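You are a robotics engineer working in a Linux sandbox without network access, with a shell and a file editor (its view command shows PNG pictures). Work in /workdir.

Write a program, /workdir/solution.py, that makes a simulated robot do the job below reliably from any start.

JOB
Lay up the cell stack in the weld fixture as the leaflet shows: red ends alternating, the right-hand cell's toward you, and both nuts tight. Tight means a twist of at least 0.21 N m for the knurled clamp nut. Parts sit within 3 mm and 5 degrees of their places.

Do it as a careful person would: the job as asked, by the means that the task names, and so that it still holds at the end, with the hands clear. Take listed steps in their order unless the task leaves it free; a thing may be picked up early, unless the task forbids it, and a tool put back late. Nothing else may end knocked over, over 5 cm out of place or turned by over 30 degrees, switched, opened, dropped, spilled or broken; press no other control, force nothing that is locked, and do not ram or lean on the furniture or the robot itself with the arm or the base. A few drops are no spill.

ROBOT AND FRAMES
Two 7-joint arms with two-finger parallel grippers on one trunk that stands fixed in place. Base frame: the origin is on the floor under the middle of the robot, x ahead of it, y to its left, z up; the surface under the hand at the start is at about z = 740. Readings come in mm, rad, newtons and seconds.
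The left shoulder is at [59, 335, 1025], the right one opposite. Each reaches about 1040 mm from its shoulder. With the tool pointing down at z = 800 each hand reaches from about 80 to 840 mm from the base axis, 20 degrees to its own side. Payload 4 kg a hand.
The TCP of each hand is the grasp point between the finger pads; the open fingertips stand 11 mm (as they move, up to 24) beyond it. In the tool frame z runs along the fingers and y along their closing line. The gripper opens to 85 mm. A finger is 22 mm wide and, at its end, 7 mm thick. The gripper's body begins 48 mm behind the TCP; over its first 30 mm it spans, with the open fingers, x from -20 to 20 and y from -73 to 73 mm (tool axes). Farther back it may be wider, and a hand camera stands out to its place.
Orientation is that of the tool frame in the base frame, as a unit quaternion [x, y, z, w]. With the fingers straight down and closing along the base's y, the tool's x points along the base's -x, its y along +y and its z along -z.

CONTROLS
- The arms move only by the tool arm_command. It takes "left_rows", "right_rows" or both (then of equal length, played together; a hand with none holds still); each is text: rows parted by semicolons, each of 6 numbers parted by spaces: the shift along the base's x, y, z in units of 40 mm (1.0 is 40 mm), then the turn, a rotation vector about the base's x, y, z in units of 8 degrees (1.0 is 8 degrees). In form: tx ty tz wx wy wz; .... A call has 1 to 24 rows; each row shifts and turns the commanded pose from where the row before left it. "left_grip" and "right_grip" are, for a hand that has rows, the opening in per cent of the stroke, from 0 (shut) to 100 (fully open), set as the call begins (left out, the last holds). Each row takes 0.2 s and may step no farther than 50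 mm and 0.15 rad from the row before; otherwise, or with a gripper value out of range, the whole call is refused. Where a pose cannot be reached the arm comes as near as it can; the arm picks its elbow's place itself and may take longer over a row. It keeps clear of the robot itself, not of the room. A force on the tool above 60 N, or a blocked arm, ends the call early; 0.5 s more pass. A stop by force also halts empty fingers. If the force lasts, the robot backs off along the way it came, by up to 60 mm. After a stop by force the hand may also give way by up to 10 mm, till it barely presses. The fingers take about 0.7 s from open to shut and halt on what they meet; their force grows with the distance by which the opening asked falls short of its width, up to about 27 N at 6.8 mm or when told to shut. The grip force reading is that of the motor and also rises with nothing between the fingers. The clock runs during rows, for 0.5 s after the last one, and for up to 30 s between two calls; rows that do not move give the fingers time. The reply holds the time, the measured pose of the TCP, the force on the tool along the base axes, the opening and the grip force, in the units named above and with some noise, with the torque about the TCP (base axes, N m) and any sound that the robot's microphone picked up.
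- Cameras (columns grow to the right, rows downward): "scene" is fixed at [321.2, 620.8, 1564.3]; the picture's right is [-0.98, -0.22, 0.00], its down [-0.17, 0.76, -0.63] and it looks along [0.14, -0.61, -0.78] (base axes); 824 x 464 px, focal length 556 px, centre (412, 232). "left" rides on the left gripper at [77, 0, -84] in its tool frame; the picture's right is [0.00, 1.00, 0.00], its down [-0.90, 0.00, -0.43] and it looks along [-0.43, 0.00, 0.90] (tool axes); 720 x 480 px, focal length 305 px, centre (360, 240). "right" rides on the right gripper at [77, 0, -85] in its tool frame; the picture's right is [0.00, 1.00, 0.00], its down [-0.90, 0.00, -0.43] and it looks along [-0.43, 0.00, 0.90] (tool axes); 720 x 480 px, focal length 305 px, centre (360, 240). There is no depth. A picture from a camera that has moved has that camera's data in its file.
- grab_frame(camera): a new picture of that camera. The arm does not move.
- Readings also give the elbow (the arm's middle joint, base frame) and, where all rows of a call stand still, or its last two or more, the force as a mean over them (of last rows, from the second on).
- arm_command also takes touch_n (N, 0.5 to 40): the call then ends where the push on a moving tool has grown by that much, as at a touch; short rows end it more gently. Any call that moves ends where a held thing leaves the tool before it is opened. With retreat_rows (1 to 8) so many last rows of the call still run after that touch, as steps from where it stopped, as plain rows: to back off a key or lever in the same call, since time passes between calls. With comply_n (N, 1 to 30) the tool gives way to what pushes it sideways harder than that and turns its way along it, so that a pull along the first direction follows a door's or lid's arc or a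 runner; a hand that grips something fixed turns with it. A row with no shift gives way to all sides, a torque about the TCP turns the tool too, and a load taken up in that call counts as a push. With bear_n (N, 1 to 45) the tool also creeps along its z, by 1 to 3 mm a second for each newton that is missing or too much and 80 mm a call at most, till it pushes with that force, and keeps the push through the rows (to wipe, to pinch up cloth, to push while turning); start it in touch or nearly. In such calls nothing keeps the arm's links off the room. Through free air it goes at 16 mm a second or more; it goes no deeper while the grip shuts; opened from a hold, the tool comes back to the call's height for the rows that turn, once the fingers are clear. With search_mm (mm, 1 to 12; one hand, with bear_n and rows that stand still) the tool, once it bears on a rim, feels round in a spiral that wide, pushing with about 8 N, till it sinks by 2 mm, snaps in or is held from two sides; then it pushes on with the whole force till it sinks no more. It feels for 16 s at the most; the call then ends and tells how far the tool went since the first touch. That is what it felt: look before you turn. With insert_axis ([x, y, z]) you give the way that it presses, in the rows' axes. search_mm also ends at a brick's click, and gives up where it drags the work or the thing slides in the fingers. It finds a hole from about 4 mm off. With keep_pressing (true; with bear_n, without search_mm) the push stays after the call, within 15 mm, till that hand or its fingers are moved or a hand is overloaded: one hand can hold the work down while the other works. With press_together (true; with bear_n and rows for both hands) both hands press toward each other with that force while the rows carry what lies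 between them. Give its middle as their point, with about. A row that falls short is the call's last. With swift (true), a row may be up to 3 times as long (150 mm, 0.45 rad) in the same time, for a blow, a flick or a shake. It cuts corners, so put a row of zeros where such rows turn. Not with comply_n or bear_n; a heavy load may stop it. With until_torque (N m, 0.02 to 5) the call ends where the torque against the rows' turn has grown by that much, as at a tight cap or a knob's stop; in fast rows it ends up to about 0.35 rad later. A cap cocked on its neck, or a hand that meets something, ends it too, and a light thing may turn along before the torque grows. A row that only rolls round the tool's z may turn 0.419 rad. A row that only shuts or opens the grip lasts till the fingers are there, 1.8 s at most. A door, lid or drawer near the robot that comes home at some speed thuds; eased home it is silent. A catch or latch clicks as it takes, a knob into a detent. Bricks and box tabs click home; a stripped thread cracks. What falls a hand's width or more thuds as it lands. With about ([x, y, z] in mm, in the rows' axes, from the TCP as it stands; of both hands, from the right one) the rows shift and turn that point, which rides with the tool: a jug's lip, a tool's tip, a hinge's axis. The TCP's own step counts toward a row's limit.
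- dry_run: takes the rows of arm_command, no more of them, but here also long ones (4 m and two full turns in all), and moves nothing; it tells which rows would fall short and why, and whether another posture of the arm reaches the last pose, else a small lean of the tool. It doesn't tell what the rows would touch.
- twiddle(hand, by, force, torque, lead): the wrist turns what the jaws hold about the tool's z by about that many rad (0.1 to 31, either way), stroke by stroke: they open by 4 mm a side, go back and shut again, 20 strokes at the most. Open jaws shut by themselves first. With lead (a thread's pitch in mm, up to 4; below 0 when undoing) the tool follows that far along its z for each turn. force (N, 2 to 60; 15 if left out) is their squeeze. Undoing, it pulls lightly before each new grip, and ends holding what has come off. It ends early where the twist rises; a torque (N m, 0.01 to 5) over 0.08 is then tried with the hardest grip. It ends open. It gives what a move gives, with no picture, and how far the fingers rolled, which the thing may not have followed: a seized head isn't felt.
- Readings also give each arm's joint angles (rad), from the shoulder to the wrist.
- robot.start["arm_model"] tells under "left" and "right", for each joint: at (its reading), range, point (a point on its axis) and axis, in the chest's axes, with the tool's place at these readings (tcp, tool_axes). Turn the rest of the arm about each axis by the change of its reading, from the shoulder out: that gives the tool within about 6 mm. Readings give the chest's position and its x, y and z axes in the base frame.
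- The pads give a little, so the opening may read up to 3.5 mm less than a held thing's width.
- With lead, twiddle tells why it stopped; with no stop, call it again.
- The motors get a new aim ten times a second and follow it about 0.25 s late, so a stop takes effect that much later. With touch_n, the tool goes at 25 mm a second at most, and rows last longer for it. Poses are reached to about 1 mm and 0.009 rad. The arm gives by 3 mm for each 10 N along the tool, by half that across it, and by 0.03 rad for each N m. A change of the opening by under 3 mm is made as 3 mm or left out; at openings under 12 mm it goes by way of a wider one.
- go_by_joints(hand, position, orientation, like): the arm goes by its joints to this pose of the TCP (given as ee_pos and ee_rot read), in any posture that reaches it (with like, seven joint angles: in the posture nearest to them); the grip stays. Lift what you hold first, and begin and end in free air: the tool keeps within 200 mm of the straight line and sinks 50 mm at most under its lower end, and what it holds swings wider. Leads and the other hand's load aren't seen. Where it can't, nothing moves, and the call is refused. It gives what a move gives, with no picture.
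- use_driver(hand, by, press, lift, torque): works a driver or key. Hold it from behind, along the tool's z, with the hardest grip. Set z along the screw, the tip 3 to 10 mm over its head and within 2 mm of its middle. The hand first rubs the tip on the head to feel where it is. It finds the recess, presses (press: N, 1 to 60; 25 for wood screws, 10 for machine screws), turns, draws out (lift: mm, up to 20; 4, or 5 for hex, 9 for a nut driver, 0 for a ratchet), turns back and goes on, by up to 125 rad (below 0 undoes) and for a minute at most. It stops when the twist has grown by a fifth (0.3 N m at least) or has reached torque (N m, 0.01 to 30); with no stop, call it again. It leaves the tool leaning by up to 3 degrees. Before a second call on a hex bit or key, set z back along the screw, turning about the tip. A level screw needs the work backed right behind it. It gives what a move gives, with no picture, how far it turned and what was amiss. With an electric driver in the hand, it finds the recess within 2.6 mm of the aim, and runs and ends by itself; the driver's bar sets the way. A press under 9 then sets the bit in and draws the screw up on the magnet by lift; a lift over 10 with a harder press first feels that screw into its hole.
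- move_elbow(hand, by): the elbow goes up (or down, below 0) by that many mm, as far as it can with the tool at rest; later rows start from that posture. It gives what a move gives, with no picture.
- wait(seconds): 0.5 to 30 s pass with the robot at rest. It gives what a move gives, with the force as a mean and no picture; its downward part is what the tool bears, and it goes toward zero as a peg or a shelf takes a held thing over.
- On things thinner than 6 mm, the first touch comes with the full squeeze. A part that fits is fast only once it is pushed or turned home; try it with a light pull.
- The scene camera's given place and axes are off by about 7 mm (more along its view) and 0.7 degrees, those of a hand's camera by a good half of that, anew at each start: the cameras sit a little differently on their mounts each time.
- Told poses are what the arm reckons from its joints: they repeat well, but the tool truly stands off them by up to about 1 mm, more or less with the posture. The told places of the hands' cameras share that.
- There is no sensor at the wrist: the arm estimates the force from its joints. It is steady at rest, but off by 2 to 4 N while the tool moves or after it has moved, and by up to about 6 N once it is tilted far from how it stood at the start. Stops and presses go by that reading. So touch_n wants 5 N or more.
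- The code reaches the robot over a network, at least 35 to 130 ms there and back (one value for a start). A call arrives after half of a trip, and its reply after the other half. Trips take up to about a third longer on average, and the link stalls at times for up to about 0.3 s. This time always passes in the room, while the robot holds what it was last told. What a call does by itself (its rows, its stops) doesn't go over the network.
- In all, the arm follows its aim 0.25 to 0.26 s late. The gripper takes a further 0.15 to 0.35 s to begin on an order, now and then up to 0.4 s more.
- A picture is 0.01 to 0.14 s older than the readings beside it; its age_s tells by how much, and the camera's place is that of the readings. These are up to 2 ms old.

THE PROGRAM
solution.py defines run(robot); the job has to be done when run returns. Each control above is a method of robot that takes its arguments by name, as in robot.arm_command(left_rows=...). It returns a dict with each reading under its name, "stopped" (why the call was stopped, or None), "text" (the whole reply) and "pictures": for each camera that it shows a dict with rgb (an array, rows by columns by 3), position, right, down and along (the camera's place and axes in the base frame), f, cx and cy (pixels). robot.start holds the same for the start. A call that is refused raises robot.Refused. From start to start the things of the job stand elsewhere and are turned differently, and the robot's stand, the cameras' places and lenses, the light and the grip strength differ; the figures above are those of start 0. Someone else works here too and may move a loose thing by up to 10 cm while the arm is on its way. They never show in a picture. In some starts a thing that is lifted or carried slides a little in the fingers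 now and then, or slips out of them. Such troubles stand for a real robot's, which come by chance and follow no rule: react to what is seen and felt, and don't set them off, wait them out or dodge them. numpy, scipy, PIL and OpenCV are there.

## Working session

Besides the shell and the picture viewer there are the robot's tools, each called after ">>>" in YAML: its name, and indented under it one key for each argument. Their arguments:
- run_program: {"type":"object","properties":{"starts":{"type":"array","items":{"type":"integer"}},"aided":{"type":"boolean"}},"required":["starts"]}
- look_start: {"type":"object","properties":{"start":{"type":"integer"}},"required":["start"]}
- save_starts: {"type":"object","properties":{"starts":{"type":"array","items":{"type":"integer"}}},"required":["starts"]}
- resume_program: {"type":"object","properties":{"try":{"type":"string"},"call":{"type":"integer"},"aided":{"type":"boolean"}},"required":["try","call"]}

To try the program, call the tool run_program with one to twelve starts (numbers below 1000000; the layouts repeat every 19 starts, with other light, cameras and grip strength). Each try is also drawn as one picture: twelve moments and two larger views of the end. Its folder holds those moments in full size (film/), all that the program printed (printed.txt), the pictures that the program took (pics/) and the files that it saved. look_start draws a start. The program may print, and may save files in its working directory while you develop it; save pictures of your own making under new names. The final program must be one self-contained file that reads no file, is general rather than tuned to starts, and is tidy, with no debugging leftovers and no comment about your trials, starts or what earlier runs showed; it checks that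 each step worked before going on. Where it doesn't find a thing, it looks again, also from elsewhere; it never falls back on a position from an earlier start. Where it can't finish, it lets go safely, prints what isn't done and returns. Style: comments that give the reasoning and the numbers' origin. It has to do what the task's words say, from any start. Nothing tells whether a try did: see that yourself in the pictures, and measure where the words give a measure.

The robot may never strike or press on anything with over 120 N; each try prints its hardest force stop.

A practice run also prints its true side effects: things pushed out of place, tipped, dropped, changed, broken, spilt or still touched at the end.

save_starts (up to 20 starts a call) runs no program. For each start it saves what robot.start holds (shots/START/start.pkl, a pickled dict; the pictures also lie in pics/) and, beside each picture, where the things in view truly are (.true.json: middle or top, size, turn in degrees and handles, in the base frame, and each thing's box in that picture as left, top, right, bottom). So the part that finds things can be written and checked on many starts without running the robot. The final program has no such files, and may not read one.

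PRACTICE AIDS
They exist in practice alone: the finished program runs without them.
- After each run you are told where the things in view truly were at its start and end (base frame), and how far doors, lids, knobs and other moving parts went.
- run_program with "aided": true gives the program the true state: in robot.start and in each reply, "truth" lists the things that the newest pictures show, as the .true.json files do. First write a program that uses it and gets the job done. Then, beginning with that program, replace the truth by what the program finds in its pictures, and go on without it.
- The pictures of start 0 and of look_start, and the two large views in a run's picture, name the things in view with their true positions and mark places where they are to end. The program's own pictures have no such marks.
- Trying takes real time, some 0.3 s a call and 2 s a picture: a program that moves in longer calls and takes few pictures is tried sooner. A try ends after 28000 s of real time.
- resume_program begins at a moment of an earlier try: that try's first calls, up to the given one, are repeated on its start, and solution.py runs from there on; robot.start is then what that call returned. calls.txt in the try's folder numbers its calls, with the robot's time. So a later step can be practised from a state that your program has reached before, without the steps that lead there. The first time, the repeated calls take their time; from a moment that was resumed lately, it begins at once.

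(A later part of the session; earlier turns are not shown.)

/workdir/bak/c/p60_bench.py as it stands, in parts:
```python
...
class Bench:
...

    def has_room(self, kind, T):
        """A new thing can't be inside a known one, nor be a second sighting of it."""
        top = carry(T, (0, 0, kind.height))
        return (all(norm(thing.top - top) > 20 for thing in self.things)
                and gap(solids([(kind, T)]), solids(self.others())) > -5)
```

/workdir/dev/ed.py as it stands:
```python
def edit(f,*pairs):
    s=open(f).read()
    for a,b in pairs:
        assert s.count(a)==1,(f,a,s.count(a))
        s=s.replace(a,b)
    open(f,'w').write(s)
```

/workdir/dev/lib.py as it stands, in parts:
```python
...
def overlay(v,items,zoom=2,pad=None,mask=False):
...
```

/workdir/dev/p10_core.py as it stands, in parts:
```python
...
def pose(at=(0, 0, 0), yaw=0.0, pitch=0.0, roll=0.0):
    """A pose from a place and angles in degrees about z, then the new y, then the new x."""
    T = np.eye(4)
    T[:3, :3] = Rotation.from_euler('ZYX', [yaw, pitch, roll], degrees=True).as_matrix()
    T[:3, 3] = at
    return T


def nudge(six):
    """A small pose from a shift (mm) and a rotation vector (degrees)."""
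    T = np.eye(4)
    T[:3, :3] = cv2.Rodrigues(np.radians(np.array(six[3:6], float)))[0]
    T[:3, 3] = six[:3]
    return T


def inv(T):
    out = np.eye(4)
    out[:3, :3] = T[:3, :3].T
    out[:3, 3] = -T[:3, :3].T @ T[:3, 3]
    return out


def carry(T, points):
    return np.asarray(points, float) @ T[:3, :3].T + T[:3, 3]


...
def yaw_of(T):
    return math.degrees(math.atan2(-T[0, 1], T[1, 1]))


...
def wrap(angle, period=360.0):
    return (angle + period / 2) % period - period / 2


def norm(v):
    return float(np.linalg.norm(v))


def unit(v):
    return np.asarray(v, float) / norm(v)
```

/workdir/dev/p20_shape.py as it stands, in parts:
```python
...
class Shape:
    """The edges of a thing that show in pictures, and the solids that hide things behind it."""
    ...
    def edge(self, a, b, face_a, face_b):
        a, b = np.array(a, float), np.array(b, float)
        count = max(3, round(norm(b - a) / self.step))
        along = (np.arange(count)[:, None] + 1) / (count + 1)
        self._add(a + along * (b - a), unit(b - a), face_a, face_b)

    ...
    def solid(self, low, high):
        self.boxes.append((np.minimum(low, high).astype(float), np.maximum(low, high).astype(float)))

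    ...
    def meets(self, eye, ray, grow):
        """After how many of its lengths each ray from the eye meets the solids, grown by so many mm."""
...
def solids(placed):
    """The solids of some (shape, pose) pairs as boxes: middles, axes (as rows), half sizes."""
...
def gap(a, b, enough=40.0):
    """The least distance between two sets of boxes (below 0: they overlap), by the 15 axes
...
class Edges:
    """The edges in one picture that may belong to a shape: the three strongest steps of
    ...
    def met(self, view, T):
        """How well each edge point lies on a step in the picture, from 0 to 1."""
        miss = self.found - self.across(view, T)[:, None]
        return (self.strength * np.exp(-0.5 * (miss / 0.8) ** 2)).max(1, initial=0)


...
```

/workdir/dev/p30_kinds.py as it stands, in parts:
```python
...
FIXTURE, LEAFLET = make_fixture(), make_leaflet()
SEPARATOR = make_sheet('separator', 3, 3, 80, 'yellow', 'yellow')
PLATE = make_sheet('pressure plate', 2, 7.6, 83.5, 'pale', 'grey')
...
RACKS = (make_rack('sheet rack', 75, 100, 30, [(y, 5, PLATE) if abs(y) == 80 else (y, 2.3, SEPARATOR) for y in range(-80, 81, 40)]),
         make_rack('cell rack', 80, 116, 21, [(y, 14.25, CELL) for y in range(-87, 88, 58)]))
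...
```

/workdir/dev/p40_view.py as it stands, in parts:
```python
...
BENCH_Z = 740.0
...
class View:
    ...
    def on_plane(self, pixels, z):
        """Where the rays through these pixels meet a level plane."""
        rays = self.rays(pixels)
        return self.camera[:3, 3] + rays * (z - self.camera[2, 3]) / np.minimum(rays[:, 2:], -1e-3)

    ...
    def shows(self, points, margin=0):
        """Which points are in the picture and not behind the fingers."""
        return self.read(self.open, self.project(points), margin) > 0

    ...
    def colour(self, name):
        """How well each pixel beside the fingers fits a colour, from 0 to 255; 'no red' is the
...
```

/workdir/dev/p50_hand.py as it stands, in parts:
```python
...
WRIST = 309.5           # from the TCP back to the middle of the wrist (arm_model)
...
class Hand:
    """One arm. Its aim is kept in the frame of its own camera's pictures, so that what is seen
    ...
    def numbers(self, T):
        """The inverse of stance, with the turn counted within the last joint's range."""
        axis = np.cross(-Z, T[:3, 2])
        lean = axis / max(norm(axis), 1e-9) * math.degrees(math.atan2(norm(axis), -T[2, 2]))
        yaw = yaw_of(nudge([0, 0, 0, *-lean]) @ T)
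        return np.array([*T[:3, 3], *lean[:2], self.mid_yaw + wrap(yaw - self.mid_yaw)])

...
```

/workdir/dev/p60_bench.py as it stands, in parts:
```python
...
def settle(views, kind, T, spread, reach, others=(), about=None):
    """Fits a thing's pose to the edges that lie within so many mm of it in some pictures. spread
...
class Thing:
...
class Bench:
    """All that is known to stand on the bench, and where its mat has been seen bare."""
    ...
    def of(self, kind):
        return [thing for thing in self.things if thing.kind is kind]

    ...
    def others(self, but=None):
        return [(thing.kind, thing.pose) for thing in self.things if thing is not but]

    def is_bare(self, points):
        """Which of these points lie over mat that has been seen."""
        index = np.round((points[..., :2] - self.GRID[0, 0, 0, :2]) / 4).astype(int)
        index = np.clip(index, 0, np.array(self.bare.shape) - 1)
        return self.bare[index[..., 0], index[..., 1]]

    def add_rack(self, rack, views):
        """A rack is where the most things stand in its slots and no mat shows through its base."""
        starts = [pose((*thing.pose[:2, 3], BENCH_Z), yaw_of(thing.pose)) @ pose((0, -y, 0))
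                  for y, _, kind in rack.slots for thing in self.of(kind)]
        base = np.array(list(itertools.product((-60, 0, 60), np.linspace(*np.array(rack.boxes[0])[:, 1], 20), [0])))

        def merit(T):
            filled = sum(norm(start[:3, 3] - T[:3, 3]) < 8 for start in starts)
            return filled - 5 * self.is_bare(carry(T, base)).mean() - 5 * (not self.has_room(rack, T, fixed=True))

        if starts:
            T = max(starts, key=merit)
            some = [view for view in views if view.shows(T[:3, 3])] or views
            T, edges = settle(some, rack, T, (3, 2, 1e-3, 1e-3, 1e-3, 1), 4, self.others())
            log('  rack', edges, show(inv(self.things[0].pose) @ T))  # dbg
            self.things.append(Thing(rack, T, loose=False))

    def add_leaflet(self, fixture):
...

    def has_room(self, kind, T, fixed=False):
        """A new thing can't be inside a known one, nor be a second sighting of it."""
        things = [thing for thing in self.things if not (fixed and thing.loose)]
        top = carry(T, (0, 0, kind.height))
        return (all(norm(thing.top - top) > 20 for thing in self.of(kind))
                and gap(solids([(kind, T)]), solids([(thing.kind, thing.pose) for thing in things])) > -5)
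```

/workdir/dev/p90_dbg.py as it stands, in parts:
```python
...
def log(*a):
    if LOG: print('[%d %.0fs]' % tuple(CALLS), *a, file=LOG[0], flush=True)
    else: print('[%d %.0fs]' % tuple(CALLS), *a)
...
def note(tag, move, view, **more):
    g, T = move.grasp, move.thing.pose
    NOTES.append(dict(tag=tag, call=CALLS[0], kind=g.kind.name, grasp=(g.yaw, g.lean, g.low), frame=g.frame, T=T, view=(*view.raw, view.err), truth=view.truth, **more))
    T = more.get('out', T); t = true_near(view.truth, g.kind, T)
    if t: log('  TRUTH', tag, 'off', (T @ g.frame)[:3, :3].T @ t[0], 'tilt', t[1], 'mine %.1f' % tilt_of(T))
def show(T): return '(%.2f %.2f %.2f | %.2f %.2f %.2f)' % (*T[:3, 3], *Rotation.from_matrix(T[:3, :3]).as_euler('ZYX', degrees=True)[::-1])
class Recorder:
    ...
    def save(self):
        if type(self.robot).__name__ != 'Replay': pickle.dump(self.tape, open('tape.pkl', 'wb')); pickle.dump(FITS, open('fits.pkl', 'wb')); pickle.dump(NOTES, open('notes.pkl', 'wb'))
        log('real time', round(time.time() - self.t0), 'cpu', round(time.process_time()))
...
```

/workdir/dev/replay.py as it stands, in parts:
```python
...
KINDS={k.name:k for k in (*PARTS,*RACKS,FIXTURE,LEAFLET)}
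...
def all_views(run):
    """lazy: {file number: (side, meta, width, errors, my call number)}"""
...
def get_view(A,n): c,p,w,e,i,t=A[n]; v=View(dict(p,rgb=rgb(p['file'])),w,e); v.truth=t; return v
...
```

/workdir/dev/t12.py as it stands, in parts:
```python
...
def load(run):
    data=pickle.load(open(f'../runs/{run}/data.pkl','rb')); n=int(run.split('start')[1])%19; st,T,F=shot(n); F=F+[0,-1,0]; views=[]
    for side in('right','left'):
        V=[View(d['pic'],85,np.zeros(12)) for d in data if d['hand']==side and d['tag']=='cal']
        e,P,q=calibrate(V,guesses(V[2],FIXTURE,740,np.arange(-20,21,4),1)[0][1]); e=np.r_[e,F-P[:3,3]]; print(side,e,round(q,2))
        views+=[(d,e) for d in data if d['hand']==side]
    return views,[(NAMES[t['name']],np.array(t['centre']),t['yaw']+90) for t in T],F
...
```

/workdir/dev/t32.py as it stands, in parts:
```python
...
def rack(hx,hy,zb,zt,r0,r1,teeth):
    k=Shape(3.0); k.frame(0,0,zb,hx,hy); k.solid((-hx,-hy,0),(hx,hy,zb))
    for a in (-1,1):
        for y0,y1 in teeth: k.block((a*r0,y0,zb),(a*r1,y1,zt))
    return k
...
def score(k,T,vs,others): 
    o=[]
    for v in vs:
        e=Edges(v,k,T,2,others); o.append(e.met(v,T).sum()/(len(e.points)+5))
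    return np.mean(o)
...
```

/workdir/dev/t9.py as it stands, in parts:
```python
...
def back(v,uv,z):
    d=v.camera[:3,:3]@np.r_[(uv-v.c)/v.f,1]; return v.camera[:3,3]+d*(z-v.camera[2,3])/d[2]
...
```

View /workdir/v/m.png

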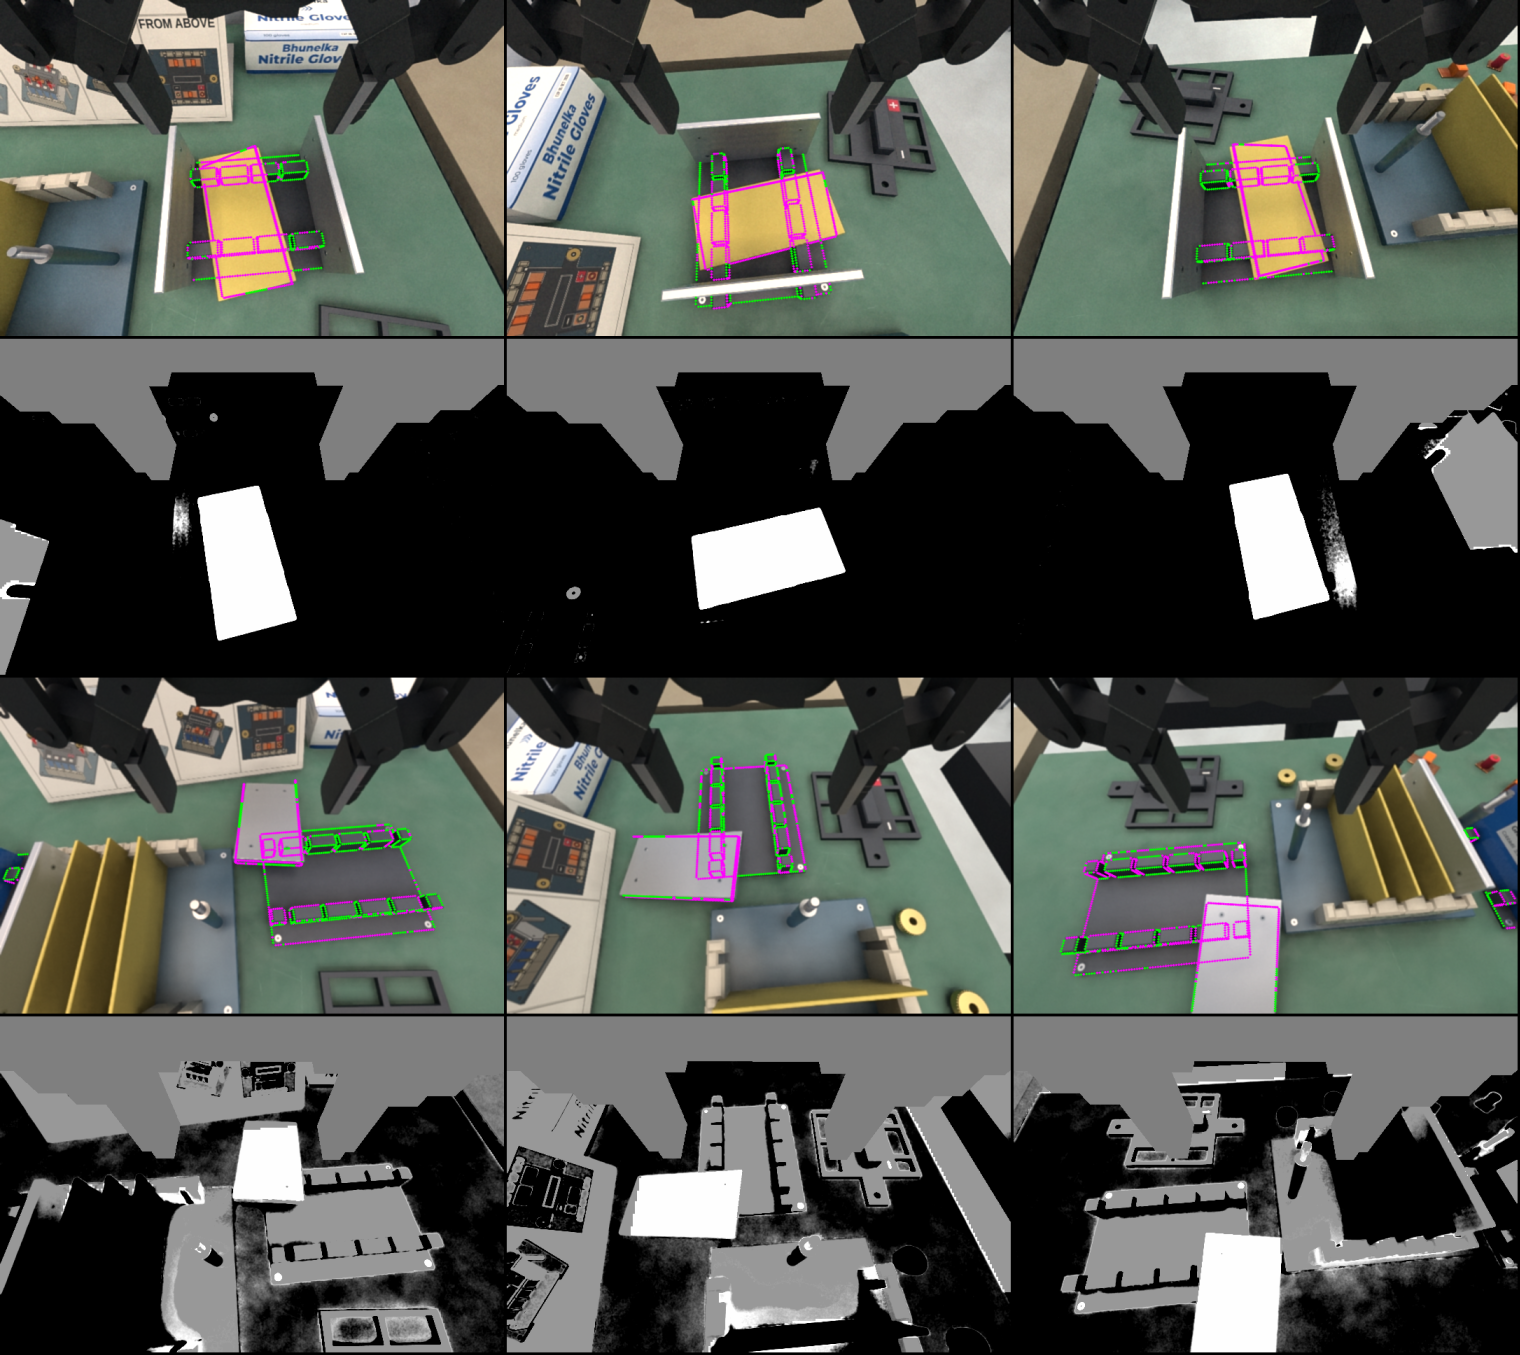

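```bash
cd /workdir/dev && cat > p65_fallen.py <<'EOF'


# ---------------------------------------------------------------- finding a thing that has fallen

class Clues:
    """What one picture says about a missing thing. A pixel of one of its colours counts 1 for
    it, but only 0.2 if what is known to be there has that colour too; any other counts -1."""

    def __init__(self, view, colours, bench):
        grid = np.stack(np.meshgrid(*[np.arange(1, n, 3) for n in view.size]), -1)
        eye, rays = view.camera[:3, 3], view.rays(grid.reshape(-1, 2))
        bare = bench.is_bare(view.on_plane(grid.reshape(-1, 2), BENCH_Z))
        depths = [np.where(bare, 1e4, 2e4), np.where(bare, 2e4, 1e4)]
        depths += [kind.meets(carry(inv(T), eye), rays @ T[:3, :3], 1.5) for kind, T in bench.others()]
        owner, self.depth = (np.float32(one).reshape(grid.shape[:2]).repeat(3, 0).repeat(3, 1)[:view.size[1], :view.size[0]]
                             for one in (np.argmin(depths, 0), np.min(depths, 0)))
        known = np.zeros_like(view.open)
        # Where the mat has not been seen, there may be any dull thing.
        for n, names in enumerate([('bench',), ('grey', 'dark')] + [kind.colours for kind, _ in bench.others()]):
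            known = np.where(owner == n, np.max([view.colour(name) for name in names], 0), known)
        self.worth = np.float32([(view.colour(name) / 255 * (2 - 0.8 * known / 255) - 1) * view.open for name in colours])
        # As a picture, the clues show the thing's outline and little else.
        self.view = copy.copy(view)
        self.view.image = cv2.GaussianBlur(np.maximum(self.worth.max(0), 0.2) * 100, (0, 0), 1)[..., None].repeat(3, 2)

    def at(self, points, colours):
        """The worth of points that have the colours of these numbers; 0 where they are hidden."""
        view = self.view
        seen = points @ np.float32(view.back[:3, :3].T) + np.float32(view.back[:3, 3])
        column, row = ((seen[..., i] / np.maximum(seen[..., 2], 1) * view.f + view.centre[i] + 0.5).astype(np.int32) for i in (0, 1))
        shown = (column > 0) & (column < view.size[0]) & (row > 0) & (row < view.size[1])
        column, row = column * shown, row * shown
        return self.worth[colours, row, column] * (shown & (seen[..., 2] < self.depth[row, column] + 4))


def cover(clues, kind, places, turns):
    """For each pose (of the thing's middle), the worth of the picture area that its skin covers."""
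    colours, points, normals = (np.array(part) for part in zip(*kind.skin))
    colours = np.array([kind.colours.index(name) for name in colours])
    skin = np.float32(points - kind.height / 2 * Z) @ np.float32(turns.inv().as_matrix()) + np.float32(places[:, None])
    total = -np.clip((BENCH_Z - skin[..., 2]) / 4, 0, 1).mean(1)
    for one in clues:
        sight = (one.view.camera[:3, 3] - places) / 300
        area = np.maximum(turns.inv().apply(sight) @ normals.T, 0) / np.linalg.norm(sight, axis=1, keepdims=True) ** 3
        total = total + (one.at(skin, colours) * area).mean(1) / len(clues)
    return total


def fallen_guesses(clues, kind, near, radius):
    """Poses of any tilt at which a thing covers the most clues, best first. They are climbed
    toward from many random ones, set where the pictures agree on one of its colours."""
    chance = np.random.default_rng(0)
    places = near + chance.uniform((-radius, -radius, 2), (radius, radius, 130), (int(4 * radius ** 2), 3))
    votes = np.max([sum(one.at(np.float32(places), n) for one in clues) for n in range(len(kind.colours))], 0)
    places = np.tile(places[np.argsort(-votes)[:300]], (20, 1))
    turns = Rotation.random(len(places), chance)
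    scores, size = cover(clues, kind, places, turns), max(np.abs(point).max() for _, point, _ in kind.skin)
    for count in np.geomspace(400, 20, 30).astype(int):
        # Each pose is replaced by the best of a family of its own, which lie at all sorts of distances.
        family = np.argsort(-scores)[:count, None].repeat(2400 // count, 1)
        steps = np.geomspace(0.25, 0.005, family.size)[chance.permutation(family.size), None]
        steps[::family.shape[1]] = 0
        places = places[family.ravel()] + chance.normal(0, 0.7 * size, (family.size, 3)) * steps
        turns = Rotation.from_rotvec(chance.normal(0, 1, (family.size, 3)) * steps) * turns[family.ravel()]
        scores = cover(clues, kind, places, turns)
        best = scores.reshape(family.shape).argmax(1) + np.arange(count) * family.shape[1]
        places, turns, scores = places[best], turns[best], scores[best]
    return [nudge([*places[n], *turns[n].as_rotvec(degrees=True)]) @ pose(-kind.height / 2 * Z) for n in np.argsort(-scores)]


def tumbled_fit(views, kind, T, reach, others):
    """Fits a thing that may lie any way. Gives its pose and the share of its edges that are met."""
    middle = T @ pose((0, 0, kind.height / 2))
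    turn = reach * (1 if kind.height > 24 else 4)
    T, _ = settle(views, kind, T, (reach, reach, reach, turn, turn, turn if kind.period else 1e-3), reach, others, middle)
    edges = [Edges(view, kind, T, 2, others) for view in views]
    return T, sum(e.met(view, T).sum() for e, view in zip(edges, views)) / (sum(len(e.points) for e in edges) + 40)


def fallen_sighting(views, kind, bench, near, radius):
    """The likeliest pose of a missing thing that may lie any way, and its score."""
    clues, fits = [Clues(view, kind.colours, bench) for view in views], [(0, np.eye(4))]
    for start in fallen_guesses(clues, kind, near, radius)[:8]:
        for T in (start, tumbled_fit([one.view for one in clues], kind, start, kind.height / 7, bench.others())[0]):
            T, edges = tumbled_fit(views, kind, T, 3, bench.others())
            middle = carry(T, [(0, 0, kind.height / 2)])
            worth = cover(clues, kind, middle, Rotation.from_matrix(T[None, :3, :3]))[0]
            log('    ', round(edges, 2), round(worth, 2), bench.has_room(kind, T), show(T @ pose((0, 0, kind.height / 2)))) if VERBOSE else 0  # dbg
            if bench.has_room(kind, T) and worth > 0:
                fits.append((edges * worth ** 0.25, T))
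    return max(fits, key=lambda one: one[0])
EOF
echo "VERBOSE = False" >> p90_dbg.py
python3 - <<'EOF'
from ed import edit
edit('p60_bench.py',('''        """A rack is where the most things stand in its slots and no mat shows through its base."""
        starts = [pose((*thing.pose[:2, 3], BENCH_Z), yaw_of(thing.pose)) @ pose((0, -y, 0))
                  for y, _, kind in rack.slots for thing in self.of(kind)]
        base = np.array(list(itertools.product((-60, 0, 60), np.linspace(*np.array(rack.boxes[0])[:, 1], 20), [0])))

        def merit(T):
            filled = sum(norm(start[:3, 3] - T[:3, 3]) < 8 for start in starts)
            return filled - 5 * self.is_bare(carry(T, base)).mean() - 5 * (not self.has_room(rack, T, fixed=True))

        if starts:
            T = max(starts, key=merit)
            some = [view for view in views if view.shows(T[:3, 3])] or views
            T, edges = settle(some, rack, T, (3, 2, 1e-3, 1e-3, 1e-3, 1), 4, self.others())
            log('  rack', edges, show(inv(self.things[0].pose) @ T))  # dbg
            self.things.append(Thing(rack, T, loose=False))
''','''        """Tries a rack wherever two or more things would stand in its slots."""
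        starts = [pose((*thing.pose[:2, 3], BENCH_Z), yaw_of(thing.pose)) @ pose((0, -y, 0))
                  for y, _, kind in rack.slots for thing in self.of(kind)]
        fits = []
        for n, T in enumerate(starts):
            if sum(norm(other[:3, 3] - T[:3, 3]) < 8 for other in starts[n:]) == 2:
                fits.append(settle(views, rack, T, (3, 2, 1e-3, 1e-3, 1e-3, 1), 4, self.others()))
        log('  rack', [(round(e.sum(), 1), show(inv(self.things[0].pose) @ T)) for T, e in fits])  # dbg
        if fits:
            self.things.append(Thing(rack, max(fits, key=lambda one: one[1].sum())[0], loose=False))
'''),
('''    def has_room(self, kind, T, fixed=False):''','''    def has_room(self, kind, T):'''),
('''        things = [thing for thing in self.things if not (fixed and thing.loose)]
''',''),
("solids([(thing.kind, thing.pose) for thing in things])) > -5","solids(self.others())) > -5"))
EOF
cat > t34.py <<'EOF'
from replay import *
import lib
def bench_of(s,drop=None):
    b=Bench()
    for n,T,loose,*_ in s['things']: b.things.append(Thing(KINDS[n],T,loose))
    b.bare=np.unpackbits(s['bare'])[:b.bare.size].reshape(b.bare.shape).astype(bool)
    return b
if __name__=='__main__':
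  ims=[]; lib.VERBOSE=True
  for run,snap,ns,kind in (('020_start2',184,(160,162,164),SEPARATOR),('019_start10',229,(214,216,218),PLATE)):
    A,S=all_views(run); s=S[min(k for k in S if k>=snap)]; b=bench_of(s); b0=bench_of(S[min(S)])
    sv=[get_view(A,n) for n in sorted(A)[:16]]; t=time.time()
    for r in RACKS: b0.add_rack(r,sv); b.things.append(b0.things[-1])
    vs_=[get_view(A,n) for n in ns]; t1=time.time()
    sc,T=fallen_sighting(vs_,kind,b,b.things[0].pose[:3,3]+(45,-220,0),180); print(t1-t,time.time()-t1,sc)
    ims+=[overlay(v,[(kind,T,b.others())],2,30) for v in vs_]
  save('../v/m.png',grid(ims,3,.8))
EOF
python3 t34.py
```

```text
[0 0s]   rack [(np.float64(2.9), '(44.97 -220.33 0.00 | -0.00 -0.00 -0.24)'), (np.float64(1.8), '(44.81 -299.60 0.00 | -0.00 -0.00 0.10)'), (np.float64(5.8), '(44.92 -260.42 0.00 | 0.00 -0.00 -0.11)')]
[0 0s]   rack [(np.float64(4.2), '(35.08 328.06 0.00 | -0.00 -0.00 -0.10)'), (np.float64(5.9), '(35.02 270.06 0.00 | -0.00 -0.00 -0.05)'), (np.float64(4.6), '(35.00 212.09 0.00 | -0.00 -0.00 0.07)')]
[0 0s]      0.76 0.57 True (683.10 -313.03 774.22 | 89.76 -0.07 -171.78)
[0 0s]      0.76 0.57 True (683.10 -313.02 774.19 | 89.83 -0.08 -171.78)
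[0 0s]      0.76 0.57 True (683.10 -313.04 774.19 | -89.48 0.05 8.22)
[0 0s]      0.76 0.57 True (683.10 -313.02 774.19 | -89.83 0.08 8.22)
[0 0s]      0.74 0.56 True (683.04 -312.95 774.15 | 88.69 -0.04 8.24)
[0 0s]      0.76 0.56 True (683.10 -313.02 774.20 | 90.14 0.07 8.23)
[0 0s]      0.74 0.57 True (683.03 -313.12 774.11 | -88.18 -0.12 8.22)
[0 0s]      0.76 0.57 True (683.10 -313.02 774.19 | -89.80 0.07 8.22)
[0 0s]      0.76 0.56 True (683.06 -313.09 774.18 | 91.16 -0.04 8.22)
[0 0s]      0.76 0.56 True (683.10 -313.02 774.19 | 90.19 0.07 8.22)
[0 0s]      0.67 0.57 True (682.91 -312.64 774.01 | -86.31 0.28 -171.75)
[0 0s]      0.76 0.56 True (683.10 -313.02 774.19 | -90.12 -0.07 -171.78)
[0 0s]      0.62 0.57 True (682.98 -312.56 773.58 | -85.20 -0.04 -171.77)
[0 0s]      0.76 0.56 True (683.11 -313.02 774.19 | -90.11 -0.08 -171.78)
[0 0s]      0.23 0.52 False (682.99 -315.94 771.07 | 75.07 5.59 -170.86)
[0 0s]      0.76 0.57 True (683.10 -313.02 774.19 | 89.77 -0.06 -171.78)
2.2639427185058594 6.354961156845093 0.662617822828525
[0 0s]   rack [(np.float64(2.6), '(46.03 -219.88 0.00 | 0.00 0.00 0.49)'), (np.float64(1.5), '(46.25 -299.84 0.00 | 0.00 -0.00 0.13)'), (np.float64(4.8), '(45.98 -260.82 0.00 | 0.00 -0.00 0.31)')]
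[0 0s]   rack [(np.float64(2.8), '(34.69 328.68 -0.00 | -0.00 -0.00 0.01)'), (np.float64(5.5), '(34.89 269.97 -0.00 | 0.00 0.00 0.18)'), (np.float64(3.3), '(35.07 211.85 -0.00 | -0.00 0.00 0.17)'), (np.float64(2.8), '(35.56 154.02 -0.00 | -0.00 0.00 0.56)')]
[0 0s]      0.07 0.3 True (660.03 -195.61 829.67 | 96.95 -29.97 75.69)
[0 0s]      0.16 0.27 True (657.49 -199.49 813.08 | 102.18 -24.36 77.01)
[0 0s]      0.11 0.3 True (638.57 -249.60 815.56 | 53.63 37.33 55.71)
[0 0s]      0.13 0.28 True (638.54 -249.52 814.35 | 55.46 36.55 55.37)
[0 0s]      0.09 0.3 True (660.94 -195.18 830.44 | 94.77 -33.03 74.77)
[0 0s]      0.16 0.28 True (657.01 -197.99 811.56 | 101.71 -22.46 77.68)
[0 0s]      0.07 0.3 True (659.45 -198.87 830.01 | -89.57 32.43 -98.58)
[0 0s]      0.16 0.19 True (649.36 -200.35 816.17 | -90.31 27.54 -95.33)
[0 0s]      0.18 0.28 True (626.79 -229.21 784.11 | -101.06 -9.98 170.75)
[0 0s]      0.16 0.19 True (614.69 -226.65 779.46 | -87.16 2.53 173.52)
[0 0s]      0.1 0.33 True (659.88 -188.47 827.79 | -81.61 32.87 -103.53)
[0 0s]      0.09 0.17 True (654.35 -181.32 825.66 | -64.75 24.64 -104.02)
[0 0s]      0.22 0.31 True (627.45 -228.92 782.33 | 86.78 -12.70 171.32)
[0 0s]      0.22 0.27 True (617.55 -227.63 779.93 | 93.94 -10.86 171.16)
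[0 0s]      0.12 0.33 False (619.64 -224.34 780.52 | 106.67 2.98 -13.31)
[0 0s]      0.15 0.21 True (614.56 -226.54 778.51 | 87.52 -1.22 -7.11)
3.313544511795044 9.884301900863647 0.16360390016983117
```

View /workdir/v/m.png

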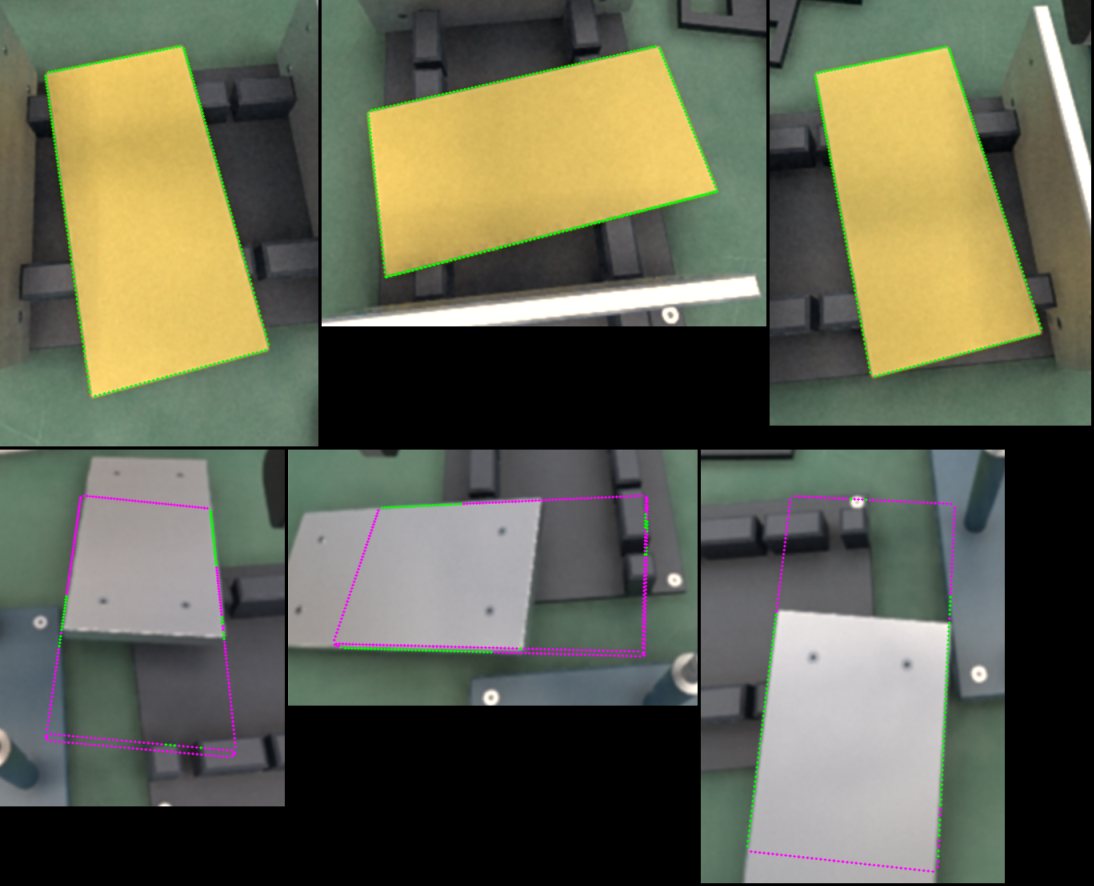

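```bash
cd /workdir/dev && cat > t35.py <<'EOF'
from t34 import *
run,snap,ns,kind=('019_start10',229,(214,216,218),PLATE)
A,S=all_views(run); s=S[min(k for k in S if k>=snap)]; b=bench_of(s); b.things.append(Thing(RACKS[0],b.things[0].pose@pose((45.6,-260.2,0)),False))
vs_=[get_view(A,n) for n in ns]
T=pose((689.73,-239.12,759.10),-8.24,7.64,88.09)@pose((0,0,-41.75))
for r in (8,5,3): T,e=tumbled_fit(vs_,kind,T,r,b.others()); print(e,show(T@pose((0,0,41.75))))
cl=[Clues(v,kind.colours,b) for v in vs_]
for c in ([cl[0]],[cl[1]],[cl[2]],cl): print(cover(c,kind,carry(T,[(0,0,41.75)]),Rotation.from_matrix(T[None,:3,:3])))
P=carry(T,[p for _,p,n in kind.skin if (T[:3,:3]@n)[2]>0]); print(P[:,2])
for c in cl: print(c.at(np.float32(P),0), c.view.camera[:3,3])
print([t for t in vs_[0].truth if 'plate' in t['name']] if isinstance(vs_[0].truth,list) else [t for t in vs_[0].truth['things'] if 'plate' in t['name']])
EOF
python3 t35.py
```

```text
0.5863263630477008 (681.82 -237.98 765.50 | 87.50 15.37 -9.21)
0.5890060977198439 (681.81 -237.97 765.54 | 87.46 15.40 -9.23)
0.5883677452704866 (681.82 -237.96 765.54 | 87.47 15.39 -9.23)
[0.24]
[0.32]
[0.37]
[0.31]
[788.21 789.05 789.9  790.75 791.59 783.03 786.42 777.86 781.24 772.68 776.06 767.51 770.89 762.33 765.71 757.15 760.54 751.98 755.36 746.8  747.65 748.5  749.34 750.19]
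[1.  1.  1.  1.  1.  1.  1.  1.  1.  1.  1.  1.  1.  1.  1.  1.  1.  0.2 1.  0.  0.  0.2 0.2 0.2] [ 516.53 -197.09 1023.27]
[1.  1.  1.  1.  1.  1.  1.  1.  1.  1.  1.  1.  1.  1.  1.  1.  1.  1.  1.  0.  0.  0.  0.2 0.2] [ 590.8  -130.69 1024.17]
[ 1.  1.  1.  1.  1.  1.  1.  1.  1.  1.  1.  1.  1.  1.  1. -0. -0. -0. -0. -0. -0. -0. -0. -0.] [ 657.86 -206.18 1025.66]
[{'name': 'pressure plate', 'centre': [682.0, -239.0, 767.0], 'size': [8.0, 160.0, 84.0], 'yaw': -180.0, 'tilt': 88, 'foot_top_z': [740.0, 794.0]}, {'name': 'pressure plate', 'centre': [546.0, -1.0, 796.0], 'size': [8.0, 160.0, 84.0], 'yaw': 90.0, 'tilt': 0, 'foot_top_z': [754.0, 838.0]}]
```

```bash
cd /workdir/dev && python3 - <<'EOF'
from ed import edit
edit('p65_fallen.py',('''def cover(clues, kind, places, turns):
    """For each pose (of the thing's middle), the worth of the picture area that its skin covers."""''','''def cover(clues, kind, places, turns, strict):
    """For each pose (of the thing's middle), the worth of the picture area that its skin covers,
    with what speaks against it counted so many times."""'''),
('''        sight = (one.view.camera[:3, 3] - places) / 300
        area = np.maximum(turns.inv().apply(sight) @ normals.T, 0) / np.linalg.norm(sight, axis=1, keepdims=True) ** 3
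        total = total + (one.at(skin, colours) * area).mean(1) / len(clues)
''','''        sight, worth = one.view.camera[:3, 3] - places, one.at(skin, colours)
        area = np.maximum(turns.inv().apply(sight) @ normals.T, 0) / np.linalg.norm(sight, axis=1, keepdims=True)
        total = total + (np.where(worth < 0, strict * worth, worth) * area).mean(1) / len(clues)
'''),
("total = -np.clip((BENCH_Z - skin[..., 2]) / 4, 0, 1).mean(1)","total = -strict * np.clip((BENCH_Z - skin[..., 2]) / 4, 0, 1).mean(1)"),
("cover(clues, kind, places, turns), max(","cover(clues, kind, places, turns, 0.5), max("),
("    for count in np.geomspace(400, 20, 30).astype(int):","    for count, strict in zip(np.geomspace(400, 20, 30).astype(int), np.geomspace(0.5, 3, 30)):"),
("        scores = cover(clues, kind, places, turns)\n","        scores = cover(clues, kind, places, turns, strict)\n"),
("Rotation.from_matrix(T[None, :3, :3]))[0]","Rotation.from_matrix(T[None, :3, :3]), 1)[0]"))
EOF
python3 t34.py | grep -v rack | tail -18
cat > t36.py <<'EOF'
from replay import *
class R: pass
D=[]
for run in ('020_start4','020_start8','020_start12'):
    tape=pickle.load(open(f'../runs/{run}/tape.pkl','rb')); r=R(); r.start=tape[0][2]
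    for side in ('left','right'):
        h=Hand(r,side)
        for n,kw,rep in tape:
            if n=='arm_command' and side+'_rows' in kw:
                h.note(rep); T=h.tool; j=rep[side+'_joint angles']
                wrist=T[:3,3]-WRIST*T[:3,2]-h.shoulder; d=norm(wrist)
                old=h.sign*(h.numbers(T)[5]-math.degrees(math.atan2(wrist[1],wrist[0])))
                u=wrist/d; up=unit(Z-u*u[2]); a=(420**2-314**2+d*d)/2/d; f=wrist-(a*u+math.sqrt(max(420**2-a*a,0))*up)
                f=T[:3,:3].T@f; new=h.sign*math.degrees(math.atan2(f[1],-f[0])); new=140+wrap(-new-140)
                D.append((160-h.sign*math.degrees(j[6])*1 if 0 else math.degrees(j[6]),old,new,math.degrees(math.acos(-T[2,2])),h.sign,norm(np.array(rep[side+'_elbow'])-h.shoulder),norm(np.array(rep[side+'_elbow'])-h.shoulder-wrist)))
D=np.array(D); print(D[:,5:].mean(0))
for s in (-1,1):
  for lo,hi in ((0,10),(10,25),(25,90)):
    E=D[(D[:,4]==s)&(D[:,3]>=lo)&(D[:,3]<hi)]
    if len(E): print(s,lo,len(E),[np.percentile(E[:,0]+E[:,i],[5,25,50,75,95]) for i in (1,2)])
print(tape[0][2]['arm_model']['left'])
EOF
python3 t36.py | cut -c1-1500
```

```text
3.1693105697631836 5.75880765914917 0.6092823234540988
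[0 0s]      0.47 0.27 False (684.49 -238.55 763.27 | 86.74 13.82 -9.48)
[0 0s]      0.59 0.28 False (681.80 -237.94 765.51 | 87.16 15.44 -9.27)
[0 0s]      0.47 0.27 False (684.62 -238.51 763.46 | 87.46 13.61 -9.47)
[0 0s]      0.58 0.28 False (681.77 -237.97 765.04 | 86.05 15.55 -9.36)
[0 0s]      0.48 0.26 False (683.88 -238.64 762.89 | -92.79 14.77 -9.56)
[0 0s]      0.58 0.28 False (681.77 -237.97 765.04 | -93.96 15.55 -9.37)
[0 0s]      0.3 0.24 False (701.45 -244.43 747.22 | -92.68 -2.32 -4.62)
[0 0s]      0.58 0.27 False (681.76 -237.98 765.00 | -94.04 15.55 -9.37)
[0 0s]      0.33 0.25 True (659.50 -234.28 771.98 | 91.55 -14.71 170.89)
[0 0s]      0.54 0.23 True (680.94 -237.89 764.50 | 94.80 -16.92 169.93)
[0 0s]      0.21 0.28 False (654.53 -236.70 760.65 | 93.49 -3.43 173.84)
[0 0s]      0.58 0.27 False (681.74 -237.97 764.95 | 94.32 -15.58 170.60)
[0 0s]      0.23 0.26 False (656.56 -237.11 758.38 | -98.61 2.98 -6.78)
[0 0s]      0.58 0.27 False (681.73 -237.96 764.89 | -94.55 15.59 -9.44)
[0 0s]      0.22 0.28 False (653.85 -235.52 763.79 | 87.51 5.49 -6.99)
[0 0s]      0.44 0.23 True (679.19 -237.65 765.83 | 85.23 18.53 -10.34)
3.245270013809204 6.865316152572632 0.3743201674407141Traceback (most recent call last):
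  File "/workdir/dev/t36.py", line 15, in <module>
    D.append((160-h.sign*math.degrees(j[6])*1 if 0 else math.degrees(j[6]),old,new,math.degrees(math.acos(-T[2,2])),h.sign,norm(np.array(rep[side+'_elbow'])-h.shoulder),norm(np.array(rep[side+'_elbow'])-h.shoulder-wrist)))
                                                                                                ~~~~~~~~~^^^^^^^^^
ValueError: math domain error
```

```bash
cd /workdir/dev && sed -i 's/math.acos(-T\[2,2\])/math.acos(min(1,-T[2,2]))/' t36.py && python3 t36.py | cut -c1-300 | head -8; cat > t37.py <<'EOF'
from t34 import *
ims=[]
for run,ns in (('019_start10',(214,216)),('020_start2',(160,162))):
    A,S=all_views(run); b=bench_of(S[min(S)]); L=b.of(LEAFLET)[0].pose; k=Shape(4)
    k.edge((0,-212,0),(0,212,0),Z,Z)
    for a in (-1,1): k.edge((0,a*212,0),(148,a*212,257),Z,Z)
    k.solid((0,0,-5),(1,1,-4))
    print(show(L))
    for n in ns: ims.append(overlay(get_view(A,n),[(k,L,())],1))
    ims.append(np.uint8(b.bare*255)[::-1,::-1,None].repeat(3,2).repeat(2,0).repeat(2,1))
    if run=='019_start10':
        T=pose((681.8,-237.97,765.5),-9.23,15.4,87.47)@pose((0,0,-41.75))
        print(gap(solids([(PLATE,T)]),solids([(LEAFLET,L)])),gap(solids([(PLATE,T)]),solids([(RACKS[0],b.things[0].pose@pose((45.6,-260.2,0)))])))
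save('../v/m.png',grid(ims,3,.8))
EOF
python3 t37.py
```

```text
[422.11 314.45]
-1 0 521 [array([148.15, 160.27, 166.16, 173.92, 181.24]), array([147.18, 159.9 , 166.37, 173.88, 180.83])]
-1 10 274 [array([142.74, 154.83, 162.07, 167.23, 192.5 ]), array([149.05, 158.96, 167.14, 175.73, 192.72])]
-1 25 2 [array([175.62, 175.63, 175.65, 175.66, 175.67]), array([172.97, 173.  , 173.02, 173.05, 173.07])]
1 0 181 [array([142.02, 159.61, 164.77, 176.2 , 182.37]), array([142.15, 159.63, 164.85, 176.21, 182.44])]
1 10 198 [array([149.57, 160.38, 168.57, 175.64, 181.47]), array([155.05, 165.34, 171.6 , 176.67, 180.58])]
1 25 14 [array([ 50.42,  61.17, 151.13, 157.68, 161.84]), array([162.27, 162.67, 172.52, 188.16, 195.5 ])]
{'at': [-0.17837, 0.19216, -0.63931, 1.50831, 0.11659, 1.47742, 2.67856], 'range': [[-3.05433, 3.05433], [-2.19911, 2.19911], [-3.05433, 3.05433], [0.03491, 2.53073], [-3.05433, 3.05433], [-2.04204, 2.04204], [-3.05433, 3.05433]], 'point': [[60.0, 330.0, -128.4], [59.0, 335.3, 0.0], [97.4, 348.7, 20
(754.56 -101.55 740.00 | 0.00 0.00 1.00)
-8.260462546091386 1.7941038858485072
(851.86 -96.11 740.00 | 0.00 0.00 -3.50)
```

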